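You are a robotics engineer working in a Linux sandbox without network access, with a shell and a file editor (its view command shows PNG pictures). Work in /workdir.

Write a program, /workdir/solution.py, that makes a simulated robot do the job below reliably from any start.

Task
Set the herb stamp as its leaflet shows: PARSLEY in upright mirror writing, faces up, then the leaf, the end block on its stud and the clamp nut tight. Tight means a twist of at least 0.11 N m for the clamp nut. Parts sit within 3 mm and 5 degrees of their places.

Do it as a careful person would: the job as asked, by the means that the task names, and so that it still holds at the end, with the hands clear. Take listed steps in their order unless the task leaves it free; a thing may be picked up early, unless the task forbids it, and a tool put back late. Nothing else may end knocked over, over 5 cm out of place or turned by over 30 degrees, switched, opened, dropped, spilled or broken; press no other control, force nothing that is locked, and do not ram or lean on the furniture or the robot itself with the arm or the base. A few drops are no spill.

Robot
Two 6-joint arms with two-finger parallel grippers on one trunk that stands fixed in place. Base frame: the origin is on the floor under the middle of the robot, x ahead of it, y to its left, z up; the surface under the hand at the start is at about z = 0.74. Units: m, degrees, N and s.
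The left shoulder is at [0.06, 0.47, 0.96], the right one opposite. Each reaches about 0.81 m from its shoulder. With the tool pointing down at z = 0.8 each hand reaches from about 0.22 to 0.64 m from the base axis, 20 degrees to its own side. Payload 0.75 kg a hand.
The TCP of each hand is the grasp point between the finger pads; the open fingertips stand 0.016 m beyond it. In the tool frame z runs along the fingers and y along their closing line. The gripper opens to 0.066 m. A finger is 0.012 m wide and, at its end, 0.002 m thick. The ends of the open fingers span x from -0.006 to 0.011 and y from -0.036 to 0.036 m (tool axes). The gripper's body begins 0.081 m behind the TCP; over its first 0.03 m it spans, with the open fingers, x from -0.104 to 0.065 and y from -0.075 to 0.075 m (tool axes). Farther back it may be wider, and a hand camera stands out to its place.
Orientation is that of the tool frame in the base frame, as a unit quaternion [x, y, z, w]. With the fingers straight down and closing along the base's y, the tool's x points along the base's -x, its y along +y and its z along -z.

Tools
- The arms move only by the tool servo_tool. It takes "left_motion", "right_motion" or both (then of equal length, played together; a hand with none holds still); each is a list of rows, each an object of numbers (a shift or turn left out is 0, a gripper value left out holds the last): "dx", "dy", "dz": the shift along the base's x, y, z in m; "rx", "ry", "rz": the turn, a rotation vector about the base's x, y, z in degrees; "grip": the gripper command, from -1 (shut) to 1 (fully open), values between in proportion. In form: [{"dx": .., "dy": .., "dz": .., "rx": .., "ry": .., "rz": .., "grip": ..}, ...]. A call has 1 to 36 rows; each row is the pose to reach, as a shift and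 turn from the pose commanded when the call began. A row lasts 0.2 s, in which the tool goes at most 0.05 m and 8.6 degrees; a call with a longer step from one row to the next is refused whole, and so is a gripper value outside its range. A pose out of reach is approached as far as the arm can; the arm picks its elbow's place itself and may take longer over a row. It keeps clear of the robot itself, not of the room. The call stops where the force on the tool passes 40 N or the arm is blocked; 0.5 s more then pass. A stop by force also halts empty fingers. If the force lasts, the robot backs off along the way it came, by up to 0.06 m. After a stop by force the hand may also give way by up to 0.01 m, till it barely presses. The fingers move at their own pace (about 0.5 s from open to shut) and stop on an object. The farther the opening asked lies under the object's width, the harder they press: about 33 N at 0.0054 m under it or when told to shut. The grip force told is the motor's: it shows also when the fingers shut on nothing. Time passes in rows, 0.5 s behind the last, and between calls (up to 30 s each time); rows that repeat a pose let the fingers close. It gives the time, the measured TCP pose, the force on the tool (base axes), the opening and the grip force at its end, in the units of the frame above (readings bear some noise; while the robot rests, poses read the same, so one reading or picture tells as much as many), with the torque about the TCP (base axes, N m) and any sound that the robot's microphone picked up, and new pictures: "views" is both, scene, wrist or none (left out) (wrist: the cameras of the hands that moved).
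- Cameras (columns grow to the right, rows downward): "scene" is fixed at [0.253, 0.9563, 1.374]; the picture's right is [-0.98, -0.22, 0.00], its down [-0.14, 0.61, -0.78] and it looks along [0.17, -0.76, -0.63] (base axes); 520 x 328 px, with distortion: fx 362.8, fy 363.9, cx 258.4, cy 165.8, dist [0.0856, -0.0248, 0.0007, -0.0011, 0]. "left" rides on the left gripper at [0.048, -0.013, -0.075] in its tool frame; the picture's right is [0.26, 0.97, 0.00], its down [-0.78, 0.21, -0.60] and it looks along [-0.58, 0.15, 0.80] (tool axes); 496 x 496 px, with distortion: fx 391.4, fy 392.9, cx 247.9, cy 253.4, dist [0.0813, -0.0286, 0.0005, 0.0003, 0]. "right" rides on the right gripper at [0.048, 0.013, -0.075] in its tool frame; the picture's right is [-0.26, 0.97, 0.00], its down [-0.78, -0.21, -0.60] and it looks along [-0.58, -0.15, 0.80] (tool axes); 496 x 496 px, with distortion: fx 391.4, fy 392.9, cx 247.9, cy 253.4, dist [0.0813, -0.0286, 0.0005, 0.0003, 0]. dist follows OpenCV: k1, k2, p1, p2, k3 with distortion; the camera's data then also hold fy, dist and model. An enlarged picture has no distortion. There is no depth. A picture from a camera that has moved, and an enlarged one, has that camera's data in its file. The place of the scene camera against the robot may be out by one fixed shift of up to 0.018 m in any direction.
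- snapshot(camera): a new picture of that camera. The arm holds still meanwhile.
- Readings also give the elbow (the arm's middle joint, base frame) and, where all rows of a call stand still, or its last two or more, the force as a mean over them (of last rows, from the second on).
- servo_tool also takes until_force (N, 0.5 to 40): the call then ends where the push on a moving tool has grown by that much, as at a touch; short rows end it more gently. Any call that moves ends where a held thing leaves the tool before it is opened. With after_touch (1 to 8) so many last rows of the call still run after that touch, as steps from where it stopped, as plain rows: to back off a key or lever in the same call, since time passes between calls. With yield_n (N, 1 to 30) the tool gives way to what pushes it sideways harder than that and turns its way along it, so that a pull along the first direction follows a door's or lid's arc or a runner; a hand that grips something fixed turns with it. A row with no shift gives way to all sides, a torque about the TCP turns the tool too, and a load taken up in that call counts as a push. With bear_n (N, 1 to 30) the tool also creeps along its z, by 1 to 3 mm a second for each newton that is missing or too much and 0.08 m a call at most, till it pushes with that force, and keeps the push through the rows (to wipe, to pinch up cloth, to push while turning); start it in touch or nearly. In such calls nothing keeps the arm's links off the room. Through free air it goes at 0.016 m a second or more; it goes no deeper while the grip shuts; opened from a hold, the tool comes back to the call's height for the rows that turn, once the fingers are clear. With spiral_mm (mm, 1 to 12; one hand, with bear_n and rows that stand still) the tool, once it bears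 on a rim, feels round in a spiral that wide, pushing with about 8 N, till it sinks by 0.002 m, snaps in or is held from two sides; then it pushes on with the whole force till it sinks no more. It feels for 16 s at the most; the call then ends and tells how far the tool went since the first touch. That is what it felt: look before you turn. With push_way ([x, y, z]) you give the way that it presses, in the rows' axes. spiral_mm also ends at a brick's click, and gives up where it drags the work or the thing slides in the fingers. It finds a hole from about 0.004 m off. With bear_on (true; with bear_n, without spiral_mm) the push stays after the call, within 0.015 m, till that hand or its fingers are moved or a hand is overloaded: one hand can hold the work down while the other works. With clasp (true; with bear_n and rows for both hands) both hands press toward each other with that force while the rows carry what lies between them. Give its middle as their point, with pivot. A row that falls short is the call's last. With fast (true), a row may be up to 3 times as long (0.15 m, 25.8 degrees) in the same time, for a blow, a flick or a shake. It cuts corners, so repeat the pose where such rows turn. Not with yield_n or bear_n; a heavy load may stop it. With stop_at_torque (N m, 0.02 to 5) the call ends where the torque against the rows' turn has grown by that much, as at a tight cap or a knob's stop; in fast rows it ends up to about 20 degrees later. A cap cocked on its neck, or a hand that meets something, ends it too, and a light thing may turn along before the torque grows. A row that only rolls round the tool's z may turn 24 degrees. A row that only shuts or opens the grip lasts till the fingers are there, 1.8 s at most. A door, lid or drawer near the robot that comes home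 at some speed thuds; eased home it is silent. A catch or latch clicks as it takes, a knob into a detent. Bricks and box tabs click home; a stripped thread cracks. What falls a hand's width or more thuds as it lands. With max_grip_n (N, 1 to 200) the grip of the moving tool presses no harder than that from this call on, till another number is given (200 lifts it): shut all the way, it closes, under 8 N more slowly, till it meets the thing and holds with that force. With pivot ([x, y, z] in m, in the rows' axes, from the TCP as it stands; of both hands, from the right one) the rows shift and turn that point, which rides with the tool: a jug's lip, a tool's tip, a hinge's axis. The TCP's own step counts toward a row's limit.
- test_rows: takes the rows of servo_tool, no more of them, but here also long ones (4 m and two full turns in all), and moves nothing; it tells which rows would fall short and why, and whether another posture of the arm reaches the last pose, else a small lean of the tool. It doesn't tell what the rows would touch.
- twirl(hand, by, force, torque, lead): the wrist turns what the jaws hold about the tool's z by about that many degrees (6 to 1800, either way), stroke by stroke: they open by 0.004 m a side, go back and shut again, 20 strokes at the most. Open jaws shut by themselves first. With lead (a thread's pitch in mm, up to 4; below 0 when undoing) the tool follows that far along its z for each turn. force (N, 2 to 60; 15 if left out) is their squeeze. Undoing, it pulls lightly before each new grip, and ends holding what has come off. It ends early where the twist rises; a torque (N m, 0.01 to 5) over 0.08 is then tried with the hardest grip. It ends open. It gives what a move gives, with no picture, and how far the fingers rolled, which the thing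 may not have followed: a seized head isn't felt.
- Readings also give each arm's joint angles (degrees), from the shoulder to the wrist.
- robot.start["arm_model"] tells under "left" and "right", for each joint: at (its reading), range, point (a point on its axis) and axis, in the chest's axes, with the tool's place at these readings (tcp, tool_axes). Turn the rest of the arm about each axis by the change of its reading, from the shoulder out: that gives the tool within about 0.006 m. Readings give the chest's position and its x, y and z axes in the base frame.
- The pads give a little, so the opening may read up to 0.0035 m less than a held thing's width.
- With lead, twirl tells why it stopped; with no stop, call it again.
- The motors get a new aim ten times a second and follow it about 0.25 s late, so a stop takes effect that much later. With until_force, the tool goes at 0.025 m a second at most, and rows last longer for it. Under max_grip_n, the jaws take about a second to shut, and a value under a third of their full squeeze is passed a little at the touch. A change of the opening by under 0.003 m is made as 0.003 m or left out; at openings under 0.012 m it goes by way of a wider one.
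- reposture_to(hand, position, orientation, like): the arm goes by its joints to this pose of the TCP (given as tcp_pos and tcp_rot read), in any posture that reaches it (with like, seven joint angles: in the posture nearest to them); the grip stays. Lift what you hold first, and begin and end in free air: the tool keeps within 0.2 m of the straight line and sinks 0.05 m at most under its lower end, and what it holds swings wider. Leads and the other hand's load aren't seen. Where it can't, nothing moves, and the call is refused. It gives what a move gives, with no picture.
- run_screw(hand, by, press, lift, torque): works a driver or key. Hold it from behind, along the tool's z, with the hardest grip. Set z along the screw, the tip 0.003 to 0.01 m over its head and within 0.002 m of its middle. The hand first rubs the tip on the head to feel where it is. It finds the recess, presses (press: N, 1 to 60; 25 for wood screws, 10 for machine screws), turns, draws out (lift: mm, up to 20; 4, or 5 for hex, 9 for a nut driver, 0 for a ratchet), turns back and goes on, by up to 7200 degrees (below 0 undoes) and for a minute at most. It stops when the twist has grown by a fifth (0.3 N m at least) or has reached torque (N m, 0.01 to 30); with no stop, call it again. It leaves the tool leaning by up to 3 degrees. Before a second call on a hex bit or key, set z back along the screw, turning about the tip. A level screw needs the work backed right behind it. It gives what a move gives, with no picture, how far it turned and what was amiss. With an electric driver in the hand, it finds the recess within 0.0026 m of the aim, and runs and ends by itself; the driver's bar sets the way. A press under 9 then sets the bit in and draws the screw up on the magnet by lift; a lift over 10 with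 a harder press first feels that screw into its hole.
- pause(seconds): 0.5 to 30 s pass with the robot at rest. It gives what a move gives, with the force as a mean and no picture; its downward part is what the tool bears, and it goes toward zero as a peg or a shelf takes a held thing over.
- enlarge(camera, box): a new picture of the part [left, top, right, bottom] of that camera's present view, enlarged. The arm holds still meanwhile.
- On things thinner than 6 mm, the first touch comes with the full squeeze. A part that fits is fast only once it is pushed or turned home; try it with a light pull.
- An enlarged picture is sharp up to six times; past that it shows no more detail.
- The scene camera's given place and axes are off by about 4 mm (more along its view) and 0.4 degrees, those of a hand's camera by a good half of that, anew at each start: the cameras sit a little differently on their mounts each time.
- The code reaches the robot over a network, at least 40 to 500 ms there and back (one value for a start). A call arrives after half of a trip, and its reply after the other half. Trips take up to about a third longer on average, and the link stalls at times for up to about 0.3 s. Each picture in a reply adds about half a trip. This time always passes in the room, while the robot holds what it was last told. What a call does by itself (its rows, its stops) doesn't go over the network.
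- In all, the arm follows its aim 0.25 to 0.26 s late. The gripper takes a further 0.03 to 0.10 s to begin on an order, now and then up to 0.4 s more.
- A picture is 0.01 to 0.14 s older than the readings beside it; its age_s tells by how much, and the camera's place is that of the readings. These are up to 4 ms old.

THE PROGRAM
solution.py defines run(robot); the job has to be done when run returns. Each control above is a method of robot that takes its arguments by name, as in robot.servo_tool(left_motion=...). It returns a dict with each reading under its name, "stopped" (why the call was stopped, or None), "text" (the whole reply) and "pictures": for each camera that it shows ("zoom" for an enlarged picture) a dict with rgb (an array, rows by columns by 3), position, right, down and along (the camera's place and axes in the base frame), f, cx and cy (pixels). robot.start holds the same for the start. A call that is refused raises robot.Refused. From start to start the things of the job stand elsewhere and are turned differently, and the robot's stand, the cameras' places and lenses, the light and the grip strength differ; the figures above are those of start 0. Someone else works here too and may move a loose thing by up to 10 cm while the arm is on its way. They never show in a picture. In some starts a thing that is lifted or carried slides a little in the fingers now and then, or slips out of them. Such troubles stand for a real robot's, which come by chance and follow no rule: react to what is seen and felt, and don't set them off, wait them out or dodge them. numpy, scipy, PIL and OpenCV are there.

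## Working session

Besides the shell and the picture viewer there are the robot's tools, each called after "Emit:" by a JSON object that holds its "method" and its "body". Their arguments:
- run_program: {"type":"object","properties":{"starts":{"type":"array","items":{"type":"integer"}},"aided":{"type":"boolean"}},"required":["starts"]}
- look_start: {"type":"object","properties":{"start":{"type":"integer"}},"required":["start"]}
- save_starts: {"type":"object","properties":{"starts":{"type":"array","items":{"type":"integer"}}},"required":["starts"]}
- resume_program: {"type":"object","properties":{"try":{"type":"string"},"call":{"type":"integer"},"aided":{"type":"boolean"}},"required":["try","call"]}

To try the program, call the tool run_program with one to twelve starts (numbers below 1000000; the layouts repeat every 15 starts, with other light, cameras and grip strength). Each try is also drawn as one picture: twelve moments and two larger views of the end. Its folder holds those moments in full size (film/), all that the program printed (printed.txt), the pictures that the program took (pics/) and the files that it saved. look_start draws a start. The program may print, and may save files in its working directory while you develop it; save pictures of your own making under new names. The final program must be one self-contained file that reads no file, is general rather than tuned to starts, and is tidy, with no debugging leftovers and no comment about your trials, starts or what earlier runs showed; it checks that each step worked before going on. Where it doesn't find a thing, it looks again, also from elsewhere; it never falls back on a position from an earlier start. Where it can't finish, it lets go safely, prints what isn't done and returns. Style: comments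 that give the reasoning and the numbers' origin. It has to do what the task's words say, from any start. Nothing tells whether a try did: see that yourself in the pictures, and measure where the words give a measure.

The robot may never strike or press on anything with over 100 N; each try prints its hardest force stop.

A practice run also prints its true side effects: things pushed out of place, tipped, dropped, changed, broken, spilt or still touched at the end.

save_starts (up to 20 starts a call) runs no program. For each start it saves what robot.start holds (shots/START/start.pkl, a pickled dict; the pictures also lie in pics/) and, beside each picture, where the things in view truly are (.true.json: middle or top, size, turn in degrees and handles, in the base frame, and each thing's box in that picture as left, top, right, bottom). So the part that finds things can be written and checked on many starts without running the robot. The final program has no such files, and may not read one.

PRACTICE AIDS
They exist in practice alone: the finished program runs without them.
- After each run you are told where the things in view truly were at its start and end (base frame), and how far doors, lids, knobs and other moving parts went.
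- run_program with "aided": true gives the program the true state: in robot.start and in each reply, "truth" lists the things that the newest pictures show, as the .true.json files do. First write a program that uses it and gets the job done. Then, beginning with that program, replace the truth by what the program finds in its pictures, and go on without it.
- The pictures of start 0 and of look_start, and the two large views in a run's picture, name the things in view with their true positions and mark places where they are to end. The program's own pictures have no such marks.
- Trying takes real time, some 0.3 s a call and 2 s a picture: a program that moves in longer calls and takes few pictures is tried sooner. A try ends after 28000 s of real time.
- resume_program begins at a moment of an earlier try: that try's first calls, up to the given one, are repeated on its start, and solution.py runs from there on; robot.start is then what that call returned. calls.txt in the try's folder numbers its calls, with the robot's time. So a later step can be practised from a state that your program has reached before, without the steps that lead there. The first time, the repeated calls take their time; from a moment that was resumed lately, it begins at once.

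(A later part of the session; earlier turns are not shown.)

```bash
cd /workdir && cat src/70_bench* src/80_plan*
```

```text
# ---------------------------------------------------------------------------------------------
# What lies where on the table
# ---------------------------------------------------------------------------------------------

# A thing is looked for face up, on another of its sides, or propped against something.
STANDING, FALLEN, LEANING = range(3)
# In the hands' pictures, things that are there nearly always pass the first merit, and look-alikes
# seldom do. The second is enough for a closer look, or when nothing better is to be found.
GOOD_MERIT, FAIR_MERIT = 0.68, 0.55


class Thing:
    """A thing and where it was last seen. level is the height that it stands on, and its doubt."""

    def __init__(self, shape, level=(TABLE, 0.5)):
        self.shape, self.name, self.level, self.pose = shape, shape.name, level, None
        # Its pose in the finished stamp, in the holder's axes, and how far it has stayed short of that.
        self.corners, self.seat, self.short = corners(shape.low, shape.high), None, 0.0
        # A fallen block's glyph can't be read, so it is followed as a bare block.
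        self.model, self.lost, self.in_place = shape, True, False

    def seen_at(self, fit):
        self.model, self.lost, pose = fit.shape, False, fit.pose
        if isinstance(fit.shape, Nut):
            pose = frame(turn(swing(EZ, pose[:3, 2])), pose[:3, 3])
        self.pose = settled(fit.shape, pose)

    @property
    def upright(self):
        return self.pose[2, 2] > 0.9

    @property
    def plumb(self):
        return self.pose[2, 2] > 0.99

    @property
    def middle(self):
        return middle_of(self.shape, self.pose)

    def box(self, margin=0.0):
        return apply(self.pose, corners(self.shape.low - margin, self.shape.high + margin))


class Floor:
    """Where the table is bare but for the known things: it is grey and has no sharp edges."""
    grid = Grid((200, -620), (880, 740), 0.5)

    def __init__(self, views, things):
        votes, voters = 0, 1e-6
        for view in views:
            hidden = np.zeros(self.grid.xy.shape[:2], np.float32)
            for thing in things:
                if view.shows(thing.box()).any():
                    paint(hidden, self.grid.cells(view.on_level(view.project(thing.box(7)), TABLE)), 1)
            light = view.map("light")
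            marked = np.abs(blur(light, 1.0) - blur(light, 3.0)) > 0.035
            marked |= np.abs(view.map("r-g")) + np.abs(view.map("g-b")) > 0.3
            marked = cv2.dilate((marked * cv2.erode(view.clear, disc(8))).astype(np.float32), disc(4))
            bare = (self.grid.lay(view, marked, TABLE) < 0.2) | (hidden > 0)
            weight = cv2.erode(shown_on(view, self.grid, TABLE), disc(4)) * (1 - 0.99 * hidden)
            votes, voters = votes + weight * bare, voters + weight
        # Smooth patches within a thing's outline are cut off from the table by that outline.
        bare = cv2.morphologyEx((votes / voters > 0.4).astype(np.uint8), cv2.MORPH_OPEN, disc(3))
        self.bare = np.zeros_like(bare)
        self.bare[tuple(max(blobs(bare), key=len).T[::-1])] = 1
        # Specks are streaks in the table's surface, or shadows.
        for pixels in blobs(1 - self.bare):
            if len(pixels) < 450 * self.grid.scale ** 2:
                self.bare[tuple(pixels.T[::-1])] = 1

    def heights(self, things):
        """How high each cell is built over. The board is the highest of the unnamed low things."""
        heights = (1 - self.bare.astype(np.float32)) * 14
        for thing in sorted(things, key=lambda thing: thing.box()[:, 2].max()):
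            paint(heights, self.grid.cells(thing.box()), thing.box()[:, 2].max() - TABLE)
        return heights

    def room(self, things):
        """How far each cell is from anything on the table."""
        free = (self.heights(things) == 0).astype(np.uint8)
        return cv2.distanceTransform(free, cv2.DIST_L2, 5) / self.grid.scale


def tilted(shape, pose, tilt):
    middle = middle_of(shape, pose)
    return frame(turn(tilt), middle) @ shift(*-middle) @ pose


def settled(shape, pose):
    """The pose, set level about its middle if the thing rests on a face, as it mostly does."""
    axis = np.argmax(np.abs(pose[2, :3]))
    tilt = swing(pose[:3, axis] * np.sign(pose[2, axis]), EZ)
    return pose if np.linalg.norm(tilt) > 10 and shape is not HOLDER else tilted(shape, pose, tilt)


def colour_merit(view, shape, pose):
    """Whether the shape covers the right stuff."""
    box = apply(pose, corners(shape.low + 3, shape.high - 3))
    shares = np.array(list(itertools.product((0.05, 1), repeat=4)))
    top = shares @ box[np.argsort(box[:, 2])[4:]] / shares.sum(1, keepdims=True) + 3 * EZ
    return ramp(sample(view.map(shape.stuff), view.project(np.vstack([top, box]))).mean(), 0.15, 0.4)


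def with_face_at_red_end(views, pose):
    """Of a bare block's two ends, the face is at the one that shows red, else at the hidden one."""
    relief = Grid((-6, -8), (6, 8), 1.0).points(Block.body + Block.relief - 0.5).reshape(-1, 3)

    def redness(view, pose):
        hidden = behind_box(relief, apply(inverse(pose), view.eye), Block.low, (*Block.high[:2], Block.body))
        return (sample(view.map("red"), view.project(apply(pose, relief[~hidden]))) - 0.1).sum()

    other = pose @ frame(turn(180 * EX), EZ * Block.body)
    return max(pose, other, key=lambda pose: sum(redness(view, pose) for view in views))


def plainness(views, pose, screens):
    """Whether a bare block's sides are free of edges. A side letter covers up to 0.4 of a side
    with them, and the stamp that is pictured on the leaflet 0.6 or more."""
    spots = Grid((-0.65, -0.65), (0.65, 0.65), 3.08).points(1).reshape(-1, 3)
    sides = [(np.roll(spots * sign, k, 1), np.roll(EZ * sign, k)) for k in range(3) for sign in (-1, 1)]
    size, found = np.array([*Block.high[:2], Block.body / 2]), [[0.0]]
    for view in views:
        busy = np.linalg.norm(edge_field(view.rgb), axis=2)
        for spots, outward in sides:
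            points = apply(pose, spots * size + size * EZ)
            if outward[2] < 1 and angle_between(pose[:3, :3] @ outward, view.eye - points[0]) < 58:
                found.append(sample(busy, view.project(points))[view.shows(points) & ~screened(view, points, screens)])
    return ramp(np.concatenate(found).mean(), 0.75, 0.45)


def right_way_round(view, fit, screens=(), margin=0.0):
    """The holder, the end block, the leaf and the S look much the same when turned end for end.
    The fit is turned so if the evidence for that is greater by the margin."""
    if fit.shape.name not in ("holder", "end block", "leaf", "S"):
        return fit
    other = fit_shape(close_up(view, fit.shape, fit.pose), fit.shape, fit.pose @ frame(turn(180 * EZ)),
                      (2, 2, 2, 1, 1, 2), reach=3.0, screens=screens)
    gain = sum(other.evidence[k] - fit.evidence[k] for k in (GLYPH, HOLE, STUD))
    if isinstance(fit.shape, Block):
        gain += 5 * (face_likeness(view, fit.shape, other.pose) - face_likeness(view, fit.shape, fit.pose))
    return other if gain > margin else fit


class Bench:
    """The things of the job, the look-alikes near them, and how to tell each in a view."""
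    # The blocks on the letter board stand in pockets, about 8 mm above the table.
    in_pockets = ("T", "F", "V", "B")

    def __init__(self):
        self.reader, self.tumbler = FaceReader(), Tumbler()
        self.blocks = {name: Thing(block, (TABLE + 8, 4.0) if name in self.in_pockets else (TABLE, 0.5))
                       for name, block in BLOCKS.items()}
        self.holder, self.end_block, self.nut = Thing(HOLDER), Thing(END_BLOCK), Thing(NUT)
        self.parts = [self.blocks[name] for name in (*"PARSLEY", "leaf")] + [self.end_block, self.nut]
        # misses are the shapes that a close look failed to find, and where they were expected.
        self.thumb_nuts, self.misses, self.floor = [], [], None
        # Where each part belongs, in the holder's axes. The blocks close up from the far end.
        for k, block in enumerate(self.parts[:8]):
            block.seat = shift(HOLDER.channel_x1 - (2 * k + 1) * Block.high[0], 0, HOLDER.floor)
        self.end_block.seat = shift(HOLDER.stud_x - END_BLOCK.hole_x, 0, HOLDER.floor)
        self.nut.seat = shift(HOLDER.stud_x, 0, HOLDER.floor + END_BLOCK.high[2])

    def known(self, *but):
        things = [*self.blocks.values(), self.holder, self.end_block, self.nut, *self.thumb_nuts]
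        return [thing for thing in things if thing.pose is not None and thing not in but]

    def standing(self, view):
        if view.blocks is None:
            # A glyph seen edge on can pass for the leaf, but it has no block's outline round it.
            view.blocks = [fit for fit in self.reader.standing_blocks(view) if fit.merit > 0.88 and fit.support > 0.36]
        return view.blocks

    def sightings(self, view, thing, near, radius, posture):
        """Fits of what may be the thing within radius of near, each with a merit from 0 to 1."""
        shape = thing.shape
        if isinstance(shape, Block):
            return [fit for fit in self.standing(view) if fit.shape is shape]
        if shape is HOLDER and self.parts[0].in_place:
            return self.filled_holders(view)
        ups = [EZ] * (posture != FALLEN) + [EY] * (posture != STANDING and shape is END_BLOCK)
        poses = [pose for up in ups
                 for pose in search(view, shape, resting(shape, up), near, radius, 2 if posture == LEANING else 5)]
        poses = [pose for pose in poses if middle_of(shape, pose)[0] > STAND[0] + 10]
        if shape is NUT and self.end_block.in_place and posture != FALLEN:
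            poses += [self.holder.pose @ shift(z=z) @ thing.seat for z in (3, 10)]
        if isinstance(shape, Nut):
            others = [other for other in (self.nut, *self.thumb_nuts) if other is not thing]
            poses = [pose for pose in poses if all(flat_distance(pose[:3, 3], other.middle) > 30 for other in others)]
        if posture == LEANING:
            tilts = [turn(EZ * yaw) @ (angle, 0, 0) for angle in (13, 27) for yaw in range(0, 360, 60)]
            poses = [tilted(shape, pose, tilt) for pose in poses for tilt in tilts]
        fits = [self.examine(view, shape, pose) for pose in poses]
        return [fit for fit in fits if fit.merit > GOOD_MERIT]

    def tumbled(self, thing, views, near, radius):
        """Fits of what may be a block that has fallen within radius of near."""
        others, woods = [(other.shape, other.pose) for other in self.known(thing, self.holder) if not other.lost], []
        for view in views:
            # The closing covers the letter on a block's side.
            woods.append(cv2.morphologyEx(np.maximum(view.map("wood"), view.map("red")), cv2.MORPH_CLOSE, disc(3)))
            for fit in self.standing(view):
                if fit.shape is not thing.shape:
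                    others.append((fit.shape, fit.pose))
                    paint(woods[-1], view.project(apply(fit.pose, corners(Block.low, Block.high)[1::2])), 0)

        def free(pose):
            core = apply(pose, np.vstack([corners(Block.low + 4, Block.high - 4), EZ * Block.body / 2]))
            return all(within_box(apply(inverse(there), core), shape.low + 1, shape.high - 1).sum() < 2
                       for shape, there in others)

        spots = around(near, radius, 0.35).points(TABLE).reshape(-1, 3)
        spots = spots[(np.linalg.norm((spots - near)[:, :2], axis=1) < radius) & (spots[:, 0] > STAND[0] + 10)]
        # Its middle is up to 32 mm high on the letter board, and up to 52 mm on the row.
        middles = np.vstack([spots[self.over_holder(spots, 15) | (z < 32)] + z * EZ for z in range(7, 53, 3)])
        poses = itertools.islice(filter(free, self.tumbler.guesses(views, woods, middles)), 60)
        return [fit for fit in (self.agreed(thing, views, pose) for pose in poses) if free(fit.pose)]

    def agreed(self, thing, views, pose):
        """Fits a bare block in each of the views that show it, and takes the mean."""
        probe = Thing(BARE_BLOCK)
        probe.pose = pose
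        views = [close_up(view, BARE_BLOCK, pose) for view in views if view.shows(probe.middle)]
        screens = [screen for screen in self.screens(probe) if screen[0] is not thing.shape]
        for tilt in (6, 3):
            fits = [fit_shape(view, BARE_BLOCK, pose, (3, 3, 3, tilt, tilt, tilt), screens=screens) for view in views]
            weights = [fit.seen * fit.support ** 3 + 1e-6 for fit in fits]
            pose = frame(Rotation.from_matrix([fit.pose[:3, :3] for fit in fits]).mean(weights).as_matrix(),
                         np.average([fit.pose[:3, 3] for fit in fits], 0, weights))
        mean = Fit(BARE_BLOCK, with_face_at_red_end(views, pose))
        # The less of it the views show, the less their support counts.
        support = sum(fit.support * fit.seen for fit in fits) / (sum(fit.seen for fit in fits) + 0.2)
        # Against the holder's gleam, a block shows about a seventh fewer edges than against the table.
        mean.merit = support * plainness(views, mean.pose, screens) * (1.17 if self.at_holder(probe, -6) else 1)
        return mean

    def filled_holders(self, view):
        """A holder with blocks in it no longer looks like one, but they tell where it is."""
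        found = []
        for fit in self.standing(view):
            block = self.blocks[fit.shape.name]
            if block.in_place:
                pose = settled(HOLDER, fit.pose @ inverse(block.seat))
                found.append(track(view, HOLDER, pose, (6, 6, 3, 1, 1, 4), 8, self.screens(self.holder, pose)))
                found[-1].merit = found[-1].support * ramp(found[-1].seen, 0.1, 0.3)
        return found

    def examine(self, view, shape, pose):
        """Fits a shape that the search has proposed, and judges it."""
        patch, far = close_up(view, shape, pose), np.linalg.norm(pose[:3, 3] - view.eye)
        slack = (0.1 * far,) * 3 + (2, 2, 10)
        fit = fit_shape(patch, shape, pose, slack, reach=5.0 + 2.0 * (far < 200))
        if fit.support > 0.4:
            fit = right_way_round(view, fit)
        # A thing of another size comes out at a wrong height, by a share of its distance.
        fit.raised = (middle_of(shape, fit.pose) - middle_of(shape, pose))[2] / far
        fit.merit = (fit.support * colour_merit(patch, shape, fit.pose) * ramp(fit.seen, 0.3, 0.55)
                     * ramp(fit.raised, 0.25, 0.12) * ramp(fit.raised, -0.09, -0.05))
        return fit

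    def candidates(self, thing, views, near, radius, posture, bar):
        """Fits of what may be the thing, with a merit over the bar, the likeliest first."""
        weighed, groups = [], []
        if isinstance(thing.shape, Block) and posture == FALLEN and len(views) > 1:
            weighed = [(fit.merit, fit) for fit in self.tumbled(thing, views, near, radius)]
        elif posture == STANDING or thing in (self.end_block, self.nut):
< truncated lines 268-462 >
...leaning((0, 0, 0), yaw + skew, lean), leaning((0, 0, 0), yaw, lean)):
            T[:2, 3] = (thing.middle + along * thing.pose[:3, 0] - apply(T, PAD + short * EZ))[:2]
            T[2, 3] = depth - apply(T, [TIP_FAR, TIP_NEAR])[:, 2].min()
            poses.append(T)
        self.approach, self.hold = inverse(thing.pose) @ poses[0], inverse(poses[1]) @ thing.pose
        self.cost = 1.5 * abs(lean) + 3.0 * abs(skew) + 15 * short

    def pose(self, thing):
        return thing.pose @ self.approach


class Planner:
    def __init__(self, bench, hands):
        self.bench, self.hands = bench, hands
        # Spots that seemed free and were not, and the tool's poses in grasps that failed.
        self.taken, self.failed = [], []

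    @staticmethod
    def lookouts(near, radius, height, hands):
        """A few hands and poses at that height, whose views cover the table round a point."""
        cells = Grid((220, -740), (800, 900), 0.05).points(TABLE + 15).reshape(-1, 3)
        cells = cells[np.linalg.norm((cells - near)[:, :2], axis=1) < radius]
        cells = cells[np.min([np.linalg.norm((cells - hand.shoulder)[:, :2], axis=1) for hand in hands], 0) < 745]
        choices, covers = [], []
        for hand in hands:
            clear = cv2.erode(hand.clear_of_fingers(FULL_OPENING), disc(25), borderValue=0)
            for bearing, out, roll, lean in itertools.product(range(-90, 91, 10), range(240, 600, 50),
                                                              range(-50, 51, 25), (-20, -5, 10)):
                T = leaning(hand.shoulder * (1, 1, 0) + turn(EZ * bearing) @ (out, 0, height), bearing + roll, lean)
                if 240 < T[0, 3] < 600 and flat_distance(T[:3, 3], near) < radius + 250 and hand.spare(T) > 3:
                    view = View(None, hand.f, hand.centre, T @ hand.mount, clear)
                    far = np.linalg.norm(cells - view.eye, axis=1)
                    choices.append((hand, T))
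                    covers.append(view.shows(cells) & (far < 430) & (view.eye[2] - cells[:, 2] > 0.7 * far))
        covers, chosen = np.array(covers), []
        while choices and covers.sum(1).max() >= 8:
            best = covers.sum(1).argmax()
            chosen.append(choices[best])
            covers = covers & ~covers[best]
        # The right hand goes first, and each works from the middle toward its own side.
        return sorted(chosen, key=lambda pair: (pair[0].shoulder[1], pair[1][1, 3] * pair[0].shoulder[1]))

    def obstacles(self, *but):
        """How high the table is built over: with a margin of 2 mm, and with one of 12 mm."""
        heights = self.bench.floor.heights(self.bench.known(*but))
        return [cv2.dilate((heights > 0) * (TABLE + heights + above), disc(cells))
                for cells, above in ((1, 3), (6, 9))]

    def strain(self, hand, poses, opening, heights):
        """The cost of tight joints and of a gripper close to things; infinite if impossible."""
        spare = hand.spare(poses[0])
        if spare < 1.5 or (spare := min(hand.spare(T) for T in poses)) < 1.5:
            return np.inf
        body, fingers = (np.vstack([apply(T, part) for T in poses]) for part in (
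            np.vstack([BODY, CAMERA + hand.mount[1, 3] * EY]), np.vstack(on_both_fingers(FINGER, opening))))
        as_read = hand.forward(hand.backward(poses[0]) - hand.offsets) @ inverse(poses[0])
        whole = apply(as_read, np.vstack([body, body - 50 * poses[0][:3, 2], fingers]))
        if body[:, 2].min() < TABLE + 8 or (whole[:, ::2] < STAND + 5).all(1).any():
            return np.inf
        # The camera guides the fingers, but the body goes blind, so it needs the wider margin.
        grazed, hit, near = (np.maximum(sample(built, Floor.grid.cells(points)) - points[:, 2], 0) for points, built in
                             ((fingers, heights[0]), (body, heights[0]), (body, heights[1])))
        failures = sum(np.linalg.norm(T[:3, 3] - poses[0][:3, 3]) < 15 and
                       angle_between(T[:3, :3] @ (1, 0, 1), poses[0][:3, :3] @ (1, 0, 1)) < 12 for T in self.failed)
        return (8 * max(12 - spare, 0) + 40 * max(6 - spare, 0) + 15 * grazed.max() + 0.3 * grazed.sum()
                + 100 * hit.max() + 15 * near.max() + 100 * failures ** 3)

    def grasps(self, thing, hands, faces, skews=(0,), leans=(0,), alongs=(0,), shorts=(0,), heights=None):
        """The possible grasps, cheapest first. faces are pairs of the camera's yaw and the width."""
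        heights, found = heights or self.obstacles(thing), []
        hands = [hand for hand in hands if flat_distance(hand.shoulder, thing.middle) < 770 + max(alongs)]
        ground = self.bench.holder.box()[:, 2].max() if self.bench.at_holder(thing, -6) else -np.inf
        for choices in itertools.product(hands, faces, skews, leans, alongs, shorts):
            grasp = Grasp(thing, ground, *choices)
            T = grasp.pose(thing)
            grasp.cost += self.strain(grasp.hand, [T, backed(T, 20), backed(T, 50), shift(z=LIFT) @ T],
                                      grasp.opening, heights)
            found.append(grasp)
        return sorted((grasp for grasp in found if grasp.cost < np.inf), key=lambda grasp: grasp.cost)

    @staticmethod
    def faces(thing, axes):
        """The yaws at which the fingers close along one of these axes of the thing."""
        if thing.shape is NUT:
            return [(yaw, 2 * NUT.radius) for yaw in range(0, 360, 15)]
        size = thing.shape.high - thing.shape.low
        return [(heading(thing.pose[:3, k]) + side, size[k]) for k in axes for side in (-90, 90)
                if abs(thing.pose[2, k]) < 0.5]

    def setting_grasp(self, thing, hand, heights=None):
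        """The grasp in which a part can be set: straight down, the camera toward the P's end.
        None if it is better to shift the part first."""
        if not thing.plumb or thing.model is BARE_BLOCK:
            return None
        faces = self.faces(thing, [1])[:None if thing.shape is NUT else 1]
        return next((grasp for grasp in self.grasps(thing, [hand], faces, heights=heights) if grasp.cost < 150), None)

    def spots(self, thing, setter, keep_off):
        """Places on the table where the thing may be put down for the setter, and their costs."""
        cells = Floor.grid.xy[::8, ::8].reshape(-1, 2)
        room = self.bench.floor.room(self.bench.known(thing))[::8, ::8].ravel()
        for point in (*keep_off, *self.taken, *(T[:2, 3] for T in self.failed)):
            room = np.minimum(room, np.linalg.norm(cells - point, axis=1) - HOLDER.half_width)
        room = room - np.linalg.norm((thing.shape.high - thing.shape.low)[:2]) / 2
        # The table is known to be there only between the things that lie on it.
        span = [other.middle[1] for other in self.bench.known(*self.bench.thumb_nuts)]
        good = (room > 10) & (cells[:, 0] > FRONT) & (cells[:, 1] > min(span) - 60) & (cells[:, 1] < max(span) - 20)
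        cost = (6 * beyond_reach(setter, cells, 15) + 4 * np.maximum(35 - room, 0)
                + 0.3 * np.linalg.norm(cells - thing.middle[:2], axis=1))
        return cells[good], cost[good]

    @staticmethod
    def rightings(thing, grasp):
        """Turns about the closing line that stand the thing up, and their costs. The last few
        degrees can be left out: a block tips over only from 31 degrees on."""
        if thing.upright:
            return [(0, 0)]
        # A thing on its face takes two quarter turns; one that is held by its ends can't be turned up.
        up = turn(EY * -grasp.lean) @ grasp.hold[:3, 2]
        needed = () if abs(up[1]) > 0.7 else (-90, 90) if abs(up[2]) > 0.7 else (heading((-up[2], -up[0])),)
        return [(angle - np.sign(angle) * short, 4 * short) for angle in needed for short in (0, 6, 12)]

    def can_stand_up(self, thing, heights):
        """Whether there is room round a lying thing for the steep lean that this takes."""
        return any(LEANS[0] < grasp.lean + angle < LEANS[1] and grasp.cost < 250
                   for grasp in self.grasps(thing, self.hands, self.faces(thing, (0, 1)), leans=(-35, 45), heights=heights)
                   for angle, _ in self.rightings(thing, grasp))

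    def ferrying(self, thing, setter, keep_off=(), held=None):
        """The grasp and the tool's last pose that best bring a thing upright to the setter, or
        else lay it so that it can be stood up next. held is a grasp that it is in already."""
        skews = (0,) if thing.shape is NUT else (0, -9, 9, -18, 18)
        # A thing is taken by its sides, or else by its ends. At the very end of the arm's reach,
        # it is taken with the fingertips.
        grasps = [held] if held else (
            self.grasps(thing, self.hands, self.faces(thing, (0, 1)), skews, range(-45, 56, 5))
            or self.grasps(thing, self.hands, self.faces(thing, (2,)), skews, range(-45, 56, 5))
            or self.grasps(thing, self.hands, self.faces(thing, (0, 1, 2)), range(-30, 31, 5), range(42, 58, 3),
                           shorts=(0, 3, 6)))
        spots = self.spots(thing, setter, keep_off)
        for turns in (self.rightings, lambda *_: [(0, 0)]):
            ways = [(grasp.cost + extra + 30 * (grasp.hand is not setter), grasp, grasp.lean + angle)
                    for grasp in grasps for angle, extra in turns(thing, grasp)
                    if LEANS[0] < grasp.lean + angle < LEANS[1]]
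            best = (np.inf, None, None)
            for way in sorted(ways, key=lambda way: way[0])[:24]:
                best = self.placing(thing, setter, *way, *spots, best)
            if best[1]:
                break
        return best[1:]

    def placing(self, thing, setter, base, grasp, lean, cells, costs, best):
        """Improves on the best (cost, grasp, last pose) by putting the thing down at that lean."""
        hand, heights, moved = grasp.hand, self.obstacles(thing), Thing(thing.shape)
        start = shift(z=LIFT) @ grasp.pose(thing)
        within = np.linalg.norm(cells - hand.shoulder[:2], axis=1) < 590 + HAND * np.sin(np.radians(abs(lean)))
        # All of the best spots are tried, and ever fewer of the worse ones.
        order = np.flatnonzero(within)[np.argsort(costs[within])]
        ranks = np.unique(np.geomspace(1, len(order) + 1, 90, endpoint=False).astype(int))[:len(order)]
        for k, yaw in itertools.product(order[ranks - 1], range(0, 360, 20)):
            cost = base + costs[k] + 0.1 * abs(wrap(yaw - yaw_of(start)))
            if cost >= best[0]:
                continue
            end = standing_at(thing.shape, leaning((0, 0, 0), yaw, lean) @ grasp.hold, cells[k])
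            T, bearing = end @ inverse(grasp.hold), setter.bearing(cells[k])
            if end[2, 2] < 0.7:
                # A lying block is easiest to stand up when its face is toward the shoulder.
                cost += abs(wrap(heading(-end[:3, 2]) - bearing))
            cost += self.strain(hand, [T, backed(T, 25), backed(T, HOVER), shift(z=LIFT) @ T], grasp.opening, heights)
            if cost < best[0] and end[2, 2] > 0.7 and thing.shape is not NUT:
                moved.pose = frame(turn(EZ * heading(end[:3, 0])), (*cells[k], TABLE))
                setting = self.setting_grasp(moved, setter, heights)
                cost += 2 * setting.cost if setting else 400
            elif cost < best[0] and end[2, 2] < 0.7:
                moved.pose = end
                cost += 0 if self.can_stand_up(moved, heights) else 400
            if cost < best[0] and hand.passable(start, shift(z=LIFT) @ T):
                best = (cost, grasp, T)
        return best

    def dragging(self, setter):
        """The best grasp and path to bring the holder toward where the setter can fill it, and
        the parts that lie in the way."""
        holder = self.bench.holder
        xy, yaw = holder.pose[:2, 3], heading(holder.pose[:3, 0])
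        steps = np.arange(-320, 321, 16.0)
        moves = np.array(list(itertools.product(steps, steps, range(-60, 61, 12))))
        # A move has to bring the holder all the way, or else a good deal closer.
        left = awkwardness(setter, xy + moves[:, :2], yaw + moves[:, 2], 15)
        cost = np.linalg.norm(moves * (1, 1, 1.5), axis=1) + 10 * left + 200 * (left > 10)
        cost[left > max(awkwardness(setter, xy, yaw) - 30, 10)] = np.inf
        moves, cost = moves[np.argsort(cost)[:4000]], np.sort(cost)[:4000]
        # Points along the holder's middle line, for each move and each stage of it.
        stages = np.r_[xy, yaw] + moves[:, None] * np.linspace(0, 1, 13)[:, None]
        along = np.stack([np.cos(np.radians(stages[..., 2])), np.sin(np.radians(stages[..., 2]))], -1)
        swept = stages[:, :, None, :2] + np.linspace(-90, 90, 10)[:, None] * along[:, :, None]
        loose = [part for part in self.bench.parts if part.pose is not None and not part.in_place]
        room = self.bench.floor.room(self.bench.known(holder, *self.bench.parts))
        lack = np.maximum(HOLDER.half_width + 8 - sample(room, Floor.grid.cells(swept)), 0)
        cost = cost + 60 * (lack.max((1, 2)) - lack[0, 0].max()) + 10 * lack[:, -1].max(1)
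        blocking = []
        for part in loose:
            gaps = np.linalg.norm(swept[..., None, :] - np.vstack([part.box()[::2, :2], part.middle[:2]]), axis=-1).min((2, 3))
            blocking.append(gaps.min(1) < np.minimum(HOLDER.half_width + 10, gaps[:, 0] - 1))
            cost = cost + 160 * blocking[-1]
        grasps = self.grasps(holder, self.hands, self.faces(holder, [1]), (0,), range(-20, 51, 10),
                             (-55, -25, 0, 30, 60, 88))
        heights, best = self.obstacles(holder, *self.bench.parts), (np.inf, None, None, None)
        for k in np.argsort(cost)[:1500]:
            path = [frame(turn(EZ * stage[2]), (*stage[:2], holder.pose[2, 3])) for stage in stages[k]]
            sideways = abs(unit(moves[k, :2]) @ holder.pose[:2, 1]) + abs(moves[k, 2]) / 60
            for grasp in grasps[:40]:
                # Taken far from its middle and pulled sideways, the holder prises the fingers open.
                total = cost[k] + grasp.cost + (0.2 + 1.5 * sideways) * abs(grasp.along)
                if total < best[0] and grasp.hand.spare(path[-1] @ inverse(grasp.hold)) > 1.5:
                    tools = [pose @ inverse(grasp.hold) for pose in path[::3]]
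                    total += self.strain(grasp.hand, tools + [backed(tools[-1], 55)], grasp.width, heights)
                    if total < best[0] and grasp.hand.passable(*tools):
                        best = (total, grasp, path, [part for part, blocks in zip(loose, blocking) if blocks[k]])
        return best


def standing_at(shape, pose, xy, level=TABLE):
    """The pose, shifted so that the shape's middle is over xy and its lowest corner at that level."""
    low = apply(pose, corners(shape.low, shape.high))[:, 2].min()
    return shift(*(xy - middle_of(shape, pose)[:2]), level - low) @ pose
```

```bash
cd /workdir && sed -n 250,396p src/70_bench.py; sed -n 1,70p src/80_plan.py
```

```text
        """Fits a shape that the search has proposed, and judges it."""
        patch, far = close_up(view, shape, pose), np.linalg.norm(pose[:3, 3] - view.eye)
        slack = (0.1 * far,) * 3 + (2, 2, 10)
        fit = fit_shape(patch, shape, pose, slack, reach=5.0 + 2.0 * (far < 200))
        if fit.support > 0.4:
            fit = right_way_round(view, fit)
        # A thing of another size comes out at a wrong height, by a share of its distance.
        fit.raised = (middle_of(shape, fit.pose) - middle_of(shape, pose))[2] / far
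        fit.merit = (fit.support * colour_merit(patch, shape, fit.pose) * ramp(fit.seen, 0.3, 0.55)
                     * ramp(fit.raised, 0.25, 0.12) * ramp(fit.raised, -0.09, -0.05))
        return fit

    def candidates(self, thing, views, near, radius, posture, bar):
        """Fits of what may be the thing, with a merit over the bar, the likeliest first."""
        weighed, groups = [], []
        if isinstance(thing.shape, Block) and posture == FALLEN and len(views) > 1:
            weighed = [(fit.merit, fit) for fit in self.tumbled(thing, views, near, radius)]
        elif posture == STANDING or thing in (self.end_block, self.nut):
            for view in views:
                for fit in self.sightings(view, thing, near, radius, posture):
                    fit.view = view
                    group = next((g for g in groups if flat_distance(g[0].pose[:3, 3], fit.pose[:3, 3]) < 28), None)
                    groups.append([fit]) if group is None else group.append(fit)
            weighed = [(self.weigh(thing, group), max(group, key=lambda fit: fit.merit * (1 + fit.seen)))
                       for group in groups]
        # What seemed to be there, and wasn't when seen from close by, gives way to other sightings.
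        weighed = [(weight - 0.06 * sum(shape is fit.shape and flat_distance(middle_of(shape, fit.pose), place) < 25
                                        for shape, place in self.misses), fit) for weight, fit in weighed]
        return [fit for weight, fit in sorted(weighed, key=lambda pair: -pair[0]) if weight > bar]

    def weigh(self, thing, group):
        weight = max(fit.merit for fit in group) + 0.03 * (len({fit.view for fit in group}) - 1)
        if thing is self.nut:
            # The thumb nuts are wider and taller, so they seem 3 to 9 % nearer than they are.
            weight -= 0.2 * ramp(np.median([fit.raised for fit in group]), 0.02, 0.08)
        return weight

    def find(self, thing, views, near, radius, postures=(STANDING, FALLEN), bar=GOOD_MERIT):
        """Sets the thing's pose from the best sighting in the views, and tells if there was one."""
        for posture in postures:
            if fits := self.candidates(thing, views, near, radius, posture, bar):
                self.note(thing, fits[0])
                return True
        return False

    def note(self, thing, fit):
        thing.seen_at(fit)
        for part in self.parts:
            if part.in_place:
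                part.pose = self.holder.pose @ part.seat

    def over_holder(self, points, margin):
        if self.holder.pose is None:
            return np.zeros(len(points), bool)
        return (np.abs(apply(inverse(self.holder.pose), points)[:, :2]) < HOLDER.high[:2] + margin).all(1)

    def at_holder(self, thing, margin):
        """Whether some of the thing is over the holder, or within the margin of it."""
        return (thing is not self.holder and thing.pose is not None
                and self.over_holder(np.vstack([thing.box(), thing.middle]), margin).any())

    def screens(self, thing, holder_pose=None):
        """What may hide some of the holder, or of a thing close to it."""
        if thing is not self.holder and not self.at_holder(thing, 25):
            return []
        pose = self.holder.pose if holder_pose is None else holder_pose
        others = [part for part in self.parts if part is not thing and not part.lost and self.at_holder(part, 0)]
        boxes = WALLS * (thing is not self.holder) + [STUD_IN_HOLE] * (thing is self.end_block)
        return ([(part.shape, pose @ part.seat if part.in_place else part.pose) for part in others]
                + [(box, pose) for box in boxes])

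    def follow(self, view, thing, radius, screens=()):
        """Brings the pose of a thing up to date that is expected within radius of where it was."""
        screens = [*screens, *self.screens(thing)]
        tilt = 1 if thing.plumb else 2
        fit = track(view, thing.model, thing.pose, (radius, radius, radius / 2, tilt, tilt, radius / 2), radius, screens)
        if fit.support > 0.5 and not (thing is self.holder and self.parts[0].in_place):
            fit = right_way_round(view, fit, screens, 0.15)
        if fit.borne_out:
            self.note(thing, fit)
            return True
        if self.find(thing, [view], thing.middle, 120) or self.find(thing, [view], thing.middle, 20, (LEANING,)):
            return True
        if isinstance(thing.shape, Block) or not thing.upright:
            self.misses.append((thing.model, thing.middle))
        return False

    def error(self, view, part, radius, screens=()):
        """The part's pose in the axes of its seat, or None if the view doesn't show it there."""
        seat = self.holder.pose @ part.seat
        slack = (0.5, 0.5, 3, 0.5, 0.5, 0.5) if part is self.nut else (radius, radius, 0.3, 0.5, 0.5, 3)
        fit = track(view, part.shape, seat, slack, radius + 1, [*screens, *self.screens(part)])
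        # In the row, little of a block's outline shows, but its glyph does.
        there = (face_likeness(view, part.shape, fit.pose, screens) > 0.6 if isinstance(part.shape, Block)
                 else fit.borne_out)
        return inverse(seat) @ fit.pose if there else None

    def sits(self, view, part):
        """Whether the view shows the part in its place. The channel itself keeps a part's turn
        within 4 degrees, and the nut can be off only by its height. Along the row the picture
        may be 2.5 mm out, but the end block fits only if the gaps add up to under 3 mm."""
        if (error := self.error(view, part, 3)) is None:
            return False
        x, y, z = error[:3, 3]
        part.short = -x
        return abs(x) < 4.5 and max(abs(y), z) < 2.3 and abs(heading(error[:3, 0])) < 6

    def follow_row(self, view, radius, screens):
        """From over the channel the holder's ends are hidden, so its place along its length is
        taken from the last block in sight. Tells whether that block is there."""
        for block in self.parts[7::-1]:
            if block.in_place and (seen_edges(view, block.shape, block.pose, 1.0, screens)[0][:, 9] == GLYPH).sum() > 35:
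                if (error := self.error(view, block, radius, screens)) is None:
                    return False
                gaps = max(block.short - self.parts[0].short, 0)
                self.note(self.holder, Fit(HOLDER, self.holder.pose @ shift(x=error[0, 3] + gaps)))
                break
        return True

    def over_stud(self, nut):
        place = apply(inverse(self.holder.pose), nut.pose[:3, 3])
        return flat_distance(place, nut.seat[:3, 3]) < 8 and HOLDER.rim < place[2] < HOLDER.stud_top + 1

    def on_stud(self, nut):
        return self.over_stud(nut) and nut.plumb

    def covered(self, part):
        """Whether another part lies on it."""
        return any(flat_distance(other.middle, part.middle) < 25 and other.middle[2] > part.middle[2] + 10
                   for other in self.parts if not other.lost)

    def stray(self, due):
        """A part, other than the one that is due, that lies in the holder or so close to it that
        the fingers would meet it. Those that were set last come out first."""
        return next((part for part in self.parts[::-1]
                     if part is not due and not part.in_place and self.at_holder(part, 8)), None)

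    def find_thumb_nuts(self, views):
        """Once the clamp nut is known, the other nuts are noted, lest they be taken for it later."""
        for other in [Thing(THUMB_NUT) for _ in range(3)]:
            if self.nut.lost or not self.find(other, views, MIDDLE, MOST, (STANDING,)):
                return
            self.thumb_nuts.append(other)

    def note_thumb_nut(self, pose):
        self.thumb_nuts.append(Thing(THUMB_NUT))
        self.thumb_nuts[-1].seen_at(Fit(THUMB_NUT, shift(*pose[:2, 3], TABLE)))


# ---------------------------------------------------------------------------------------------
# Planning: how to take a thing, and where to bring it. Costs are rough, in millimetres of way.
# ---------------------------------------------------------------------------------------------

# With the fingers straight down, an arm works well between these distances from its shoulder.
NEAR, FAR = 280.0, 560.0
# By test_rows, the robot keeps the gripper out of its stand, a beam that reaches to this x and z.
# The hand is free to turn any way from FRONT on.
STAND, FRONT = np.array([176.0, 845.0]), 265.0
# Leant farther than this, the gripper's body meets the table before the fingers do.
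LEANS = (-46, 58)
# The middle of the table in front of the robot, a radius that takes in what the arms reach well,
# and one that takes in all that they can reach.
MIDDLE, MOST, WHOLE = np.array([520.0, 90.0, TABLE]), 610.0, 820.0
# The point between the pads that goes over a thing's middle. It lies toward the pads' far edge,
# so that they don't stand out beyond a block, on the side where its neighbour will be.
PAD = np.array([0.5, 0.0, 10.0])
# The gripper's underside, from the task and the scene camera: its rail and its motor housing,
# and the camera, whose middle is 13 mm to one side.
BODY = np.array([*itertools.product((-30, 30), range(-75, 76, 15), (-81,)),
                 *itertools.product(range(-112, -59, 13), (-25, -12, 0, 12, 25), (-88,))], float)
CAMERA = np.array([*itertools.product((32, 48, 65), (-13, 0, 13), (-76, -90))], float)
FINGER = np.array([tip + length * back for length in (0, 8, 16, 28, 45, 70)
                   for tip, back in ((TIP_FAR, BACK_FAR * (1, 4, 1)), (TIP_OUTER, BACK_NEAR))])


def leaning(position, yaw, lean):
    """The tool leant about its closing line; above 0 the fingers point where the camera looks."""
    return tool(position, yaw, turn(EZ * yaw) @ (0, -lean, 0))


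def beyond_reach(hand, xy, margin=0.0):
    """How far the points lie outside the ring in which the hand works well."""
    out = np.linalg.norm(xy - hand.shoulder[:2], axis=-1)
    return (np.maximum(out - FAR + margin, 0) + np.maximum(NEAR + margin - out, 0)
            + np.maximum(FRONT + margin - xy[..., 0], 0))


def awkwardness(hand, xy, yaw, margin=0.0):
    """How far a holder that lies so is from where the hand can fill it."""
    along = np.stack([np.cos(np.radians(yaw)), np.sin(np.radians(yaw))], -1)
    total = 0
    for x in (HOLDER.stud_x, 0, HOLDER.channel_x1):
        out = xy + x * along - hand.shoulder[:2]
        roll = np.abs(wrap(yaw - np.degrees(np.arctan2(out[..., 1], out[..., 0]))))
        total = np.maximum(total, beyond_reach(hand, xy + x * along, margin)
                           + 3 * np.maximum(roll - JOINT_HIGH[5] + 12 + margin / 2, 0))
    return total


class Grasp:
    """A way to take a thing. The closing line is level, and skew to the faces by some degrees,
    by which the thing turns as the fingers shut. It may be shifted along the thing, or fall
    short of its middle. The fingertips stay above the ground."""

    def __init__(self, thing, ground, hand, face, skew, lean, along, short):
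        yaw, self.width = face
        self.hand, self.skew, self.lean, self.along = hand, skew, lean, along
        self.opening = min(self.width + 18 + 0.3 * abs(skew), FULL_OPENING)
        heights = thing.box()[:, 2]
        # A tall thing is taken by its upper 18 mm, a low one as deep as the table allows.
        depth = max(heights.max() - 18, heights.min() + (5.0 if thing.shape is END_BLOCK else 2.5), ground + 3)
        poses = []
        for T in (leaning((0, 0, 0), yaw + skew, lean), leaning((0, 0, 0), yaw, lean)):
            T[:2, 3] = (thing.middle + along * thing.pose[:3, 0] - apply(T, PAD + short * EZ))[:2]
            T[2, 3] = depth - apply(T, [TIP_FAR, TIP_NEAR])[:, 2].min()
            poses.append(T)
        self.approach, self.hold = inverse(thing.pose) @ poses[0], inverse(poses[1]) @ thing.pose
```

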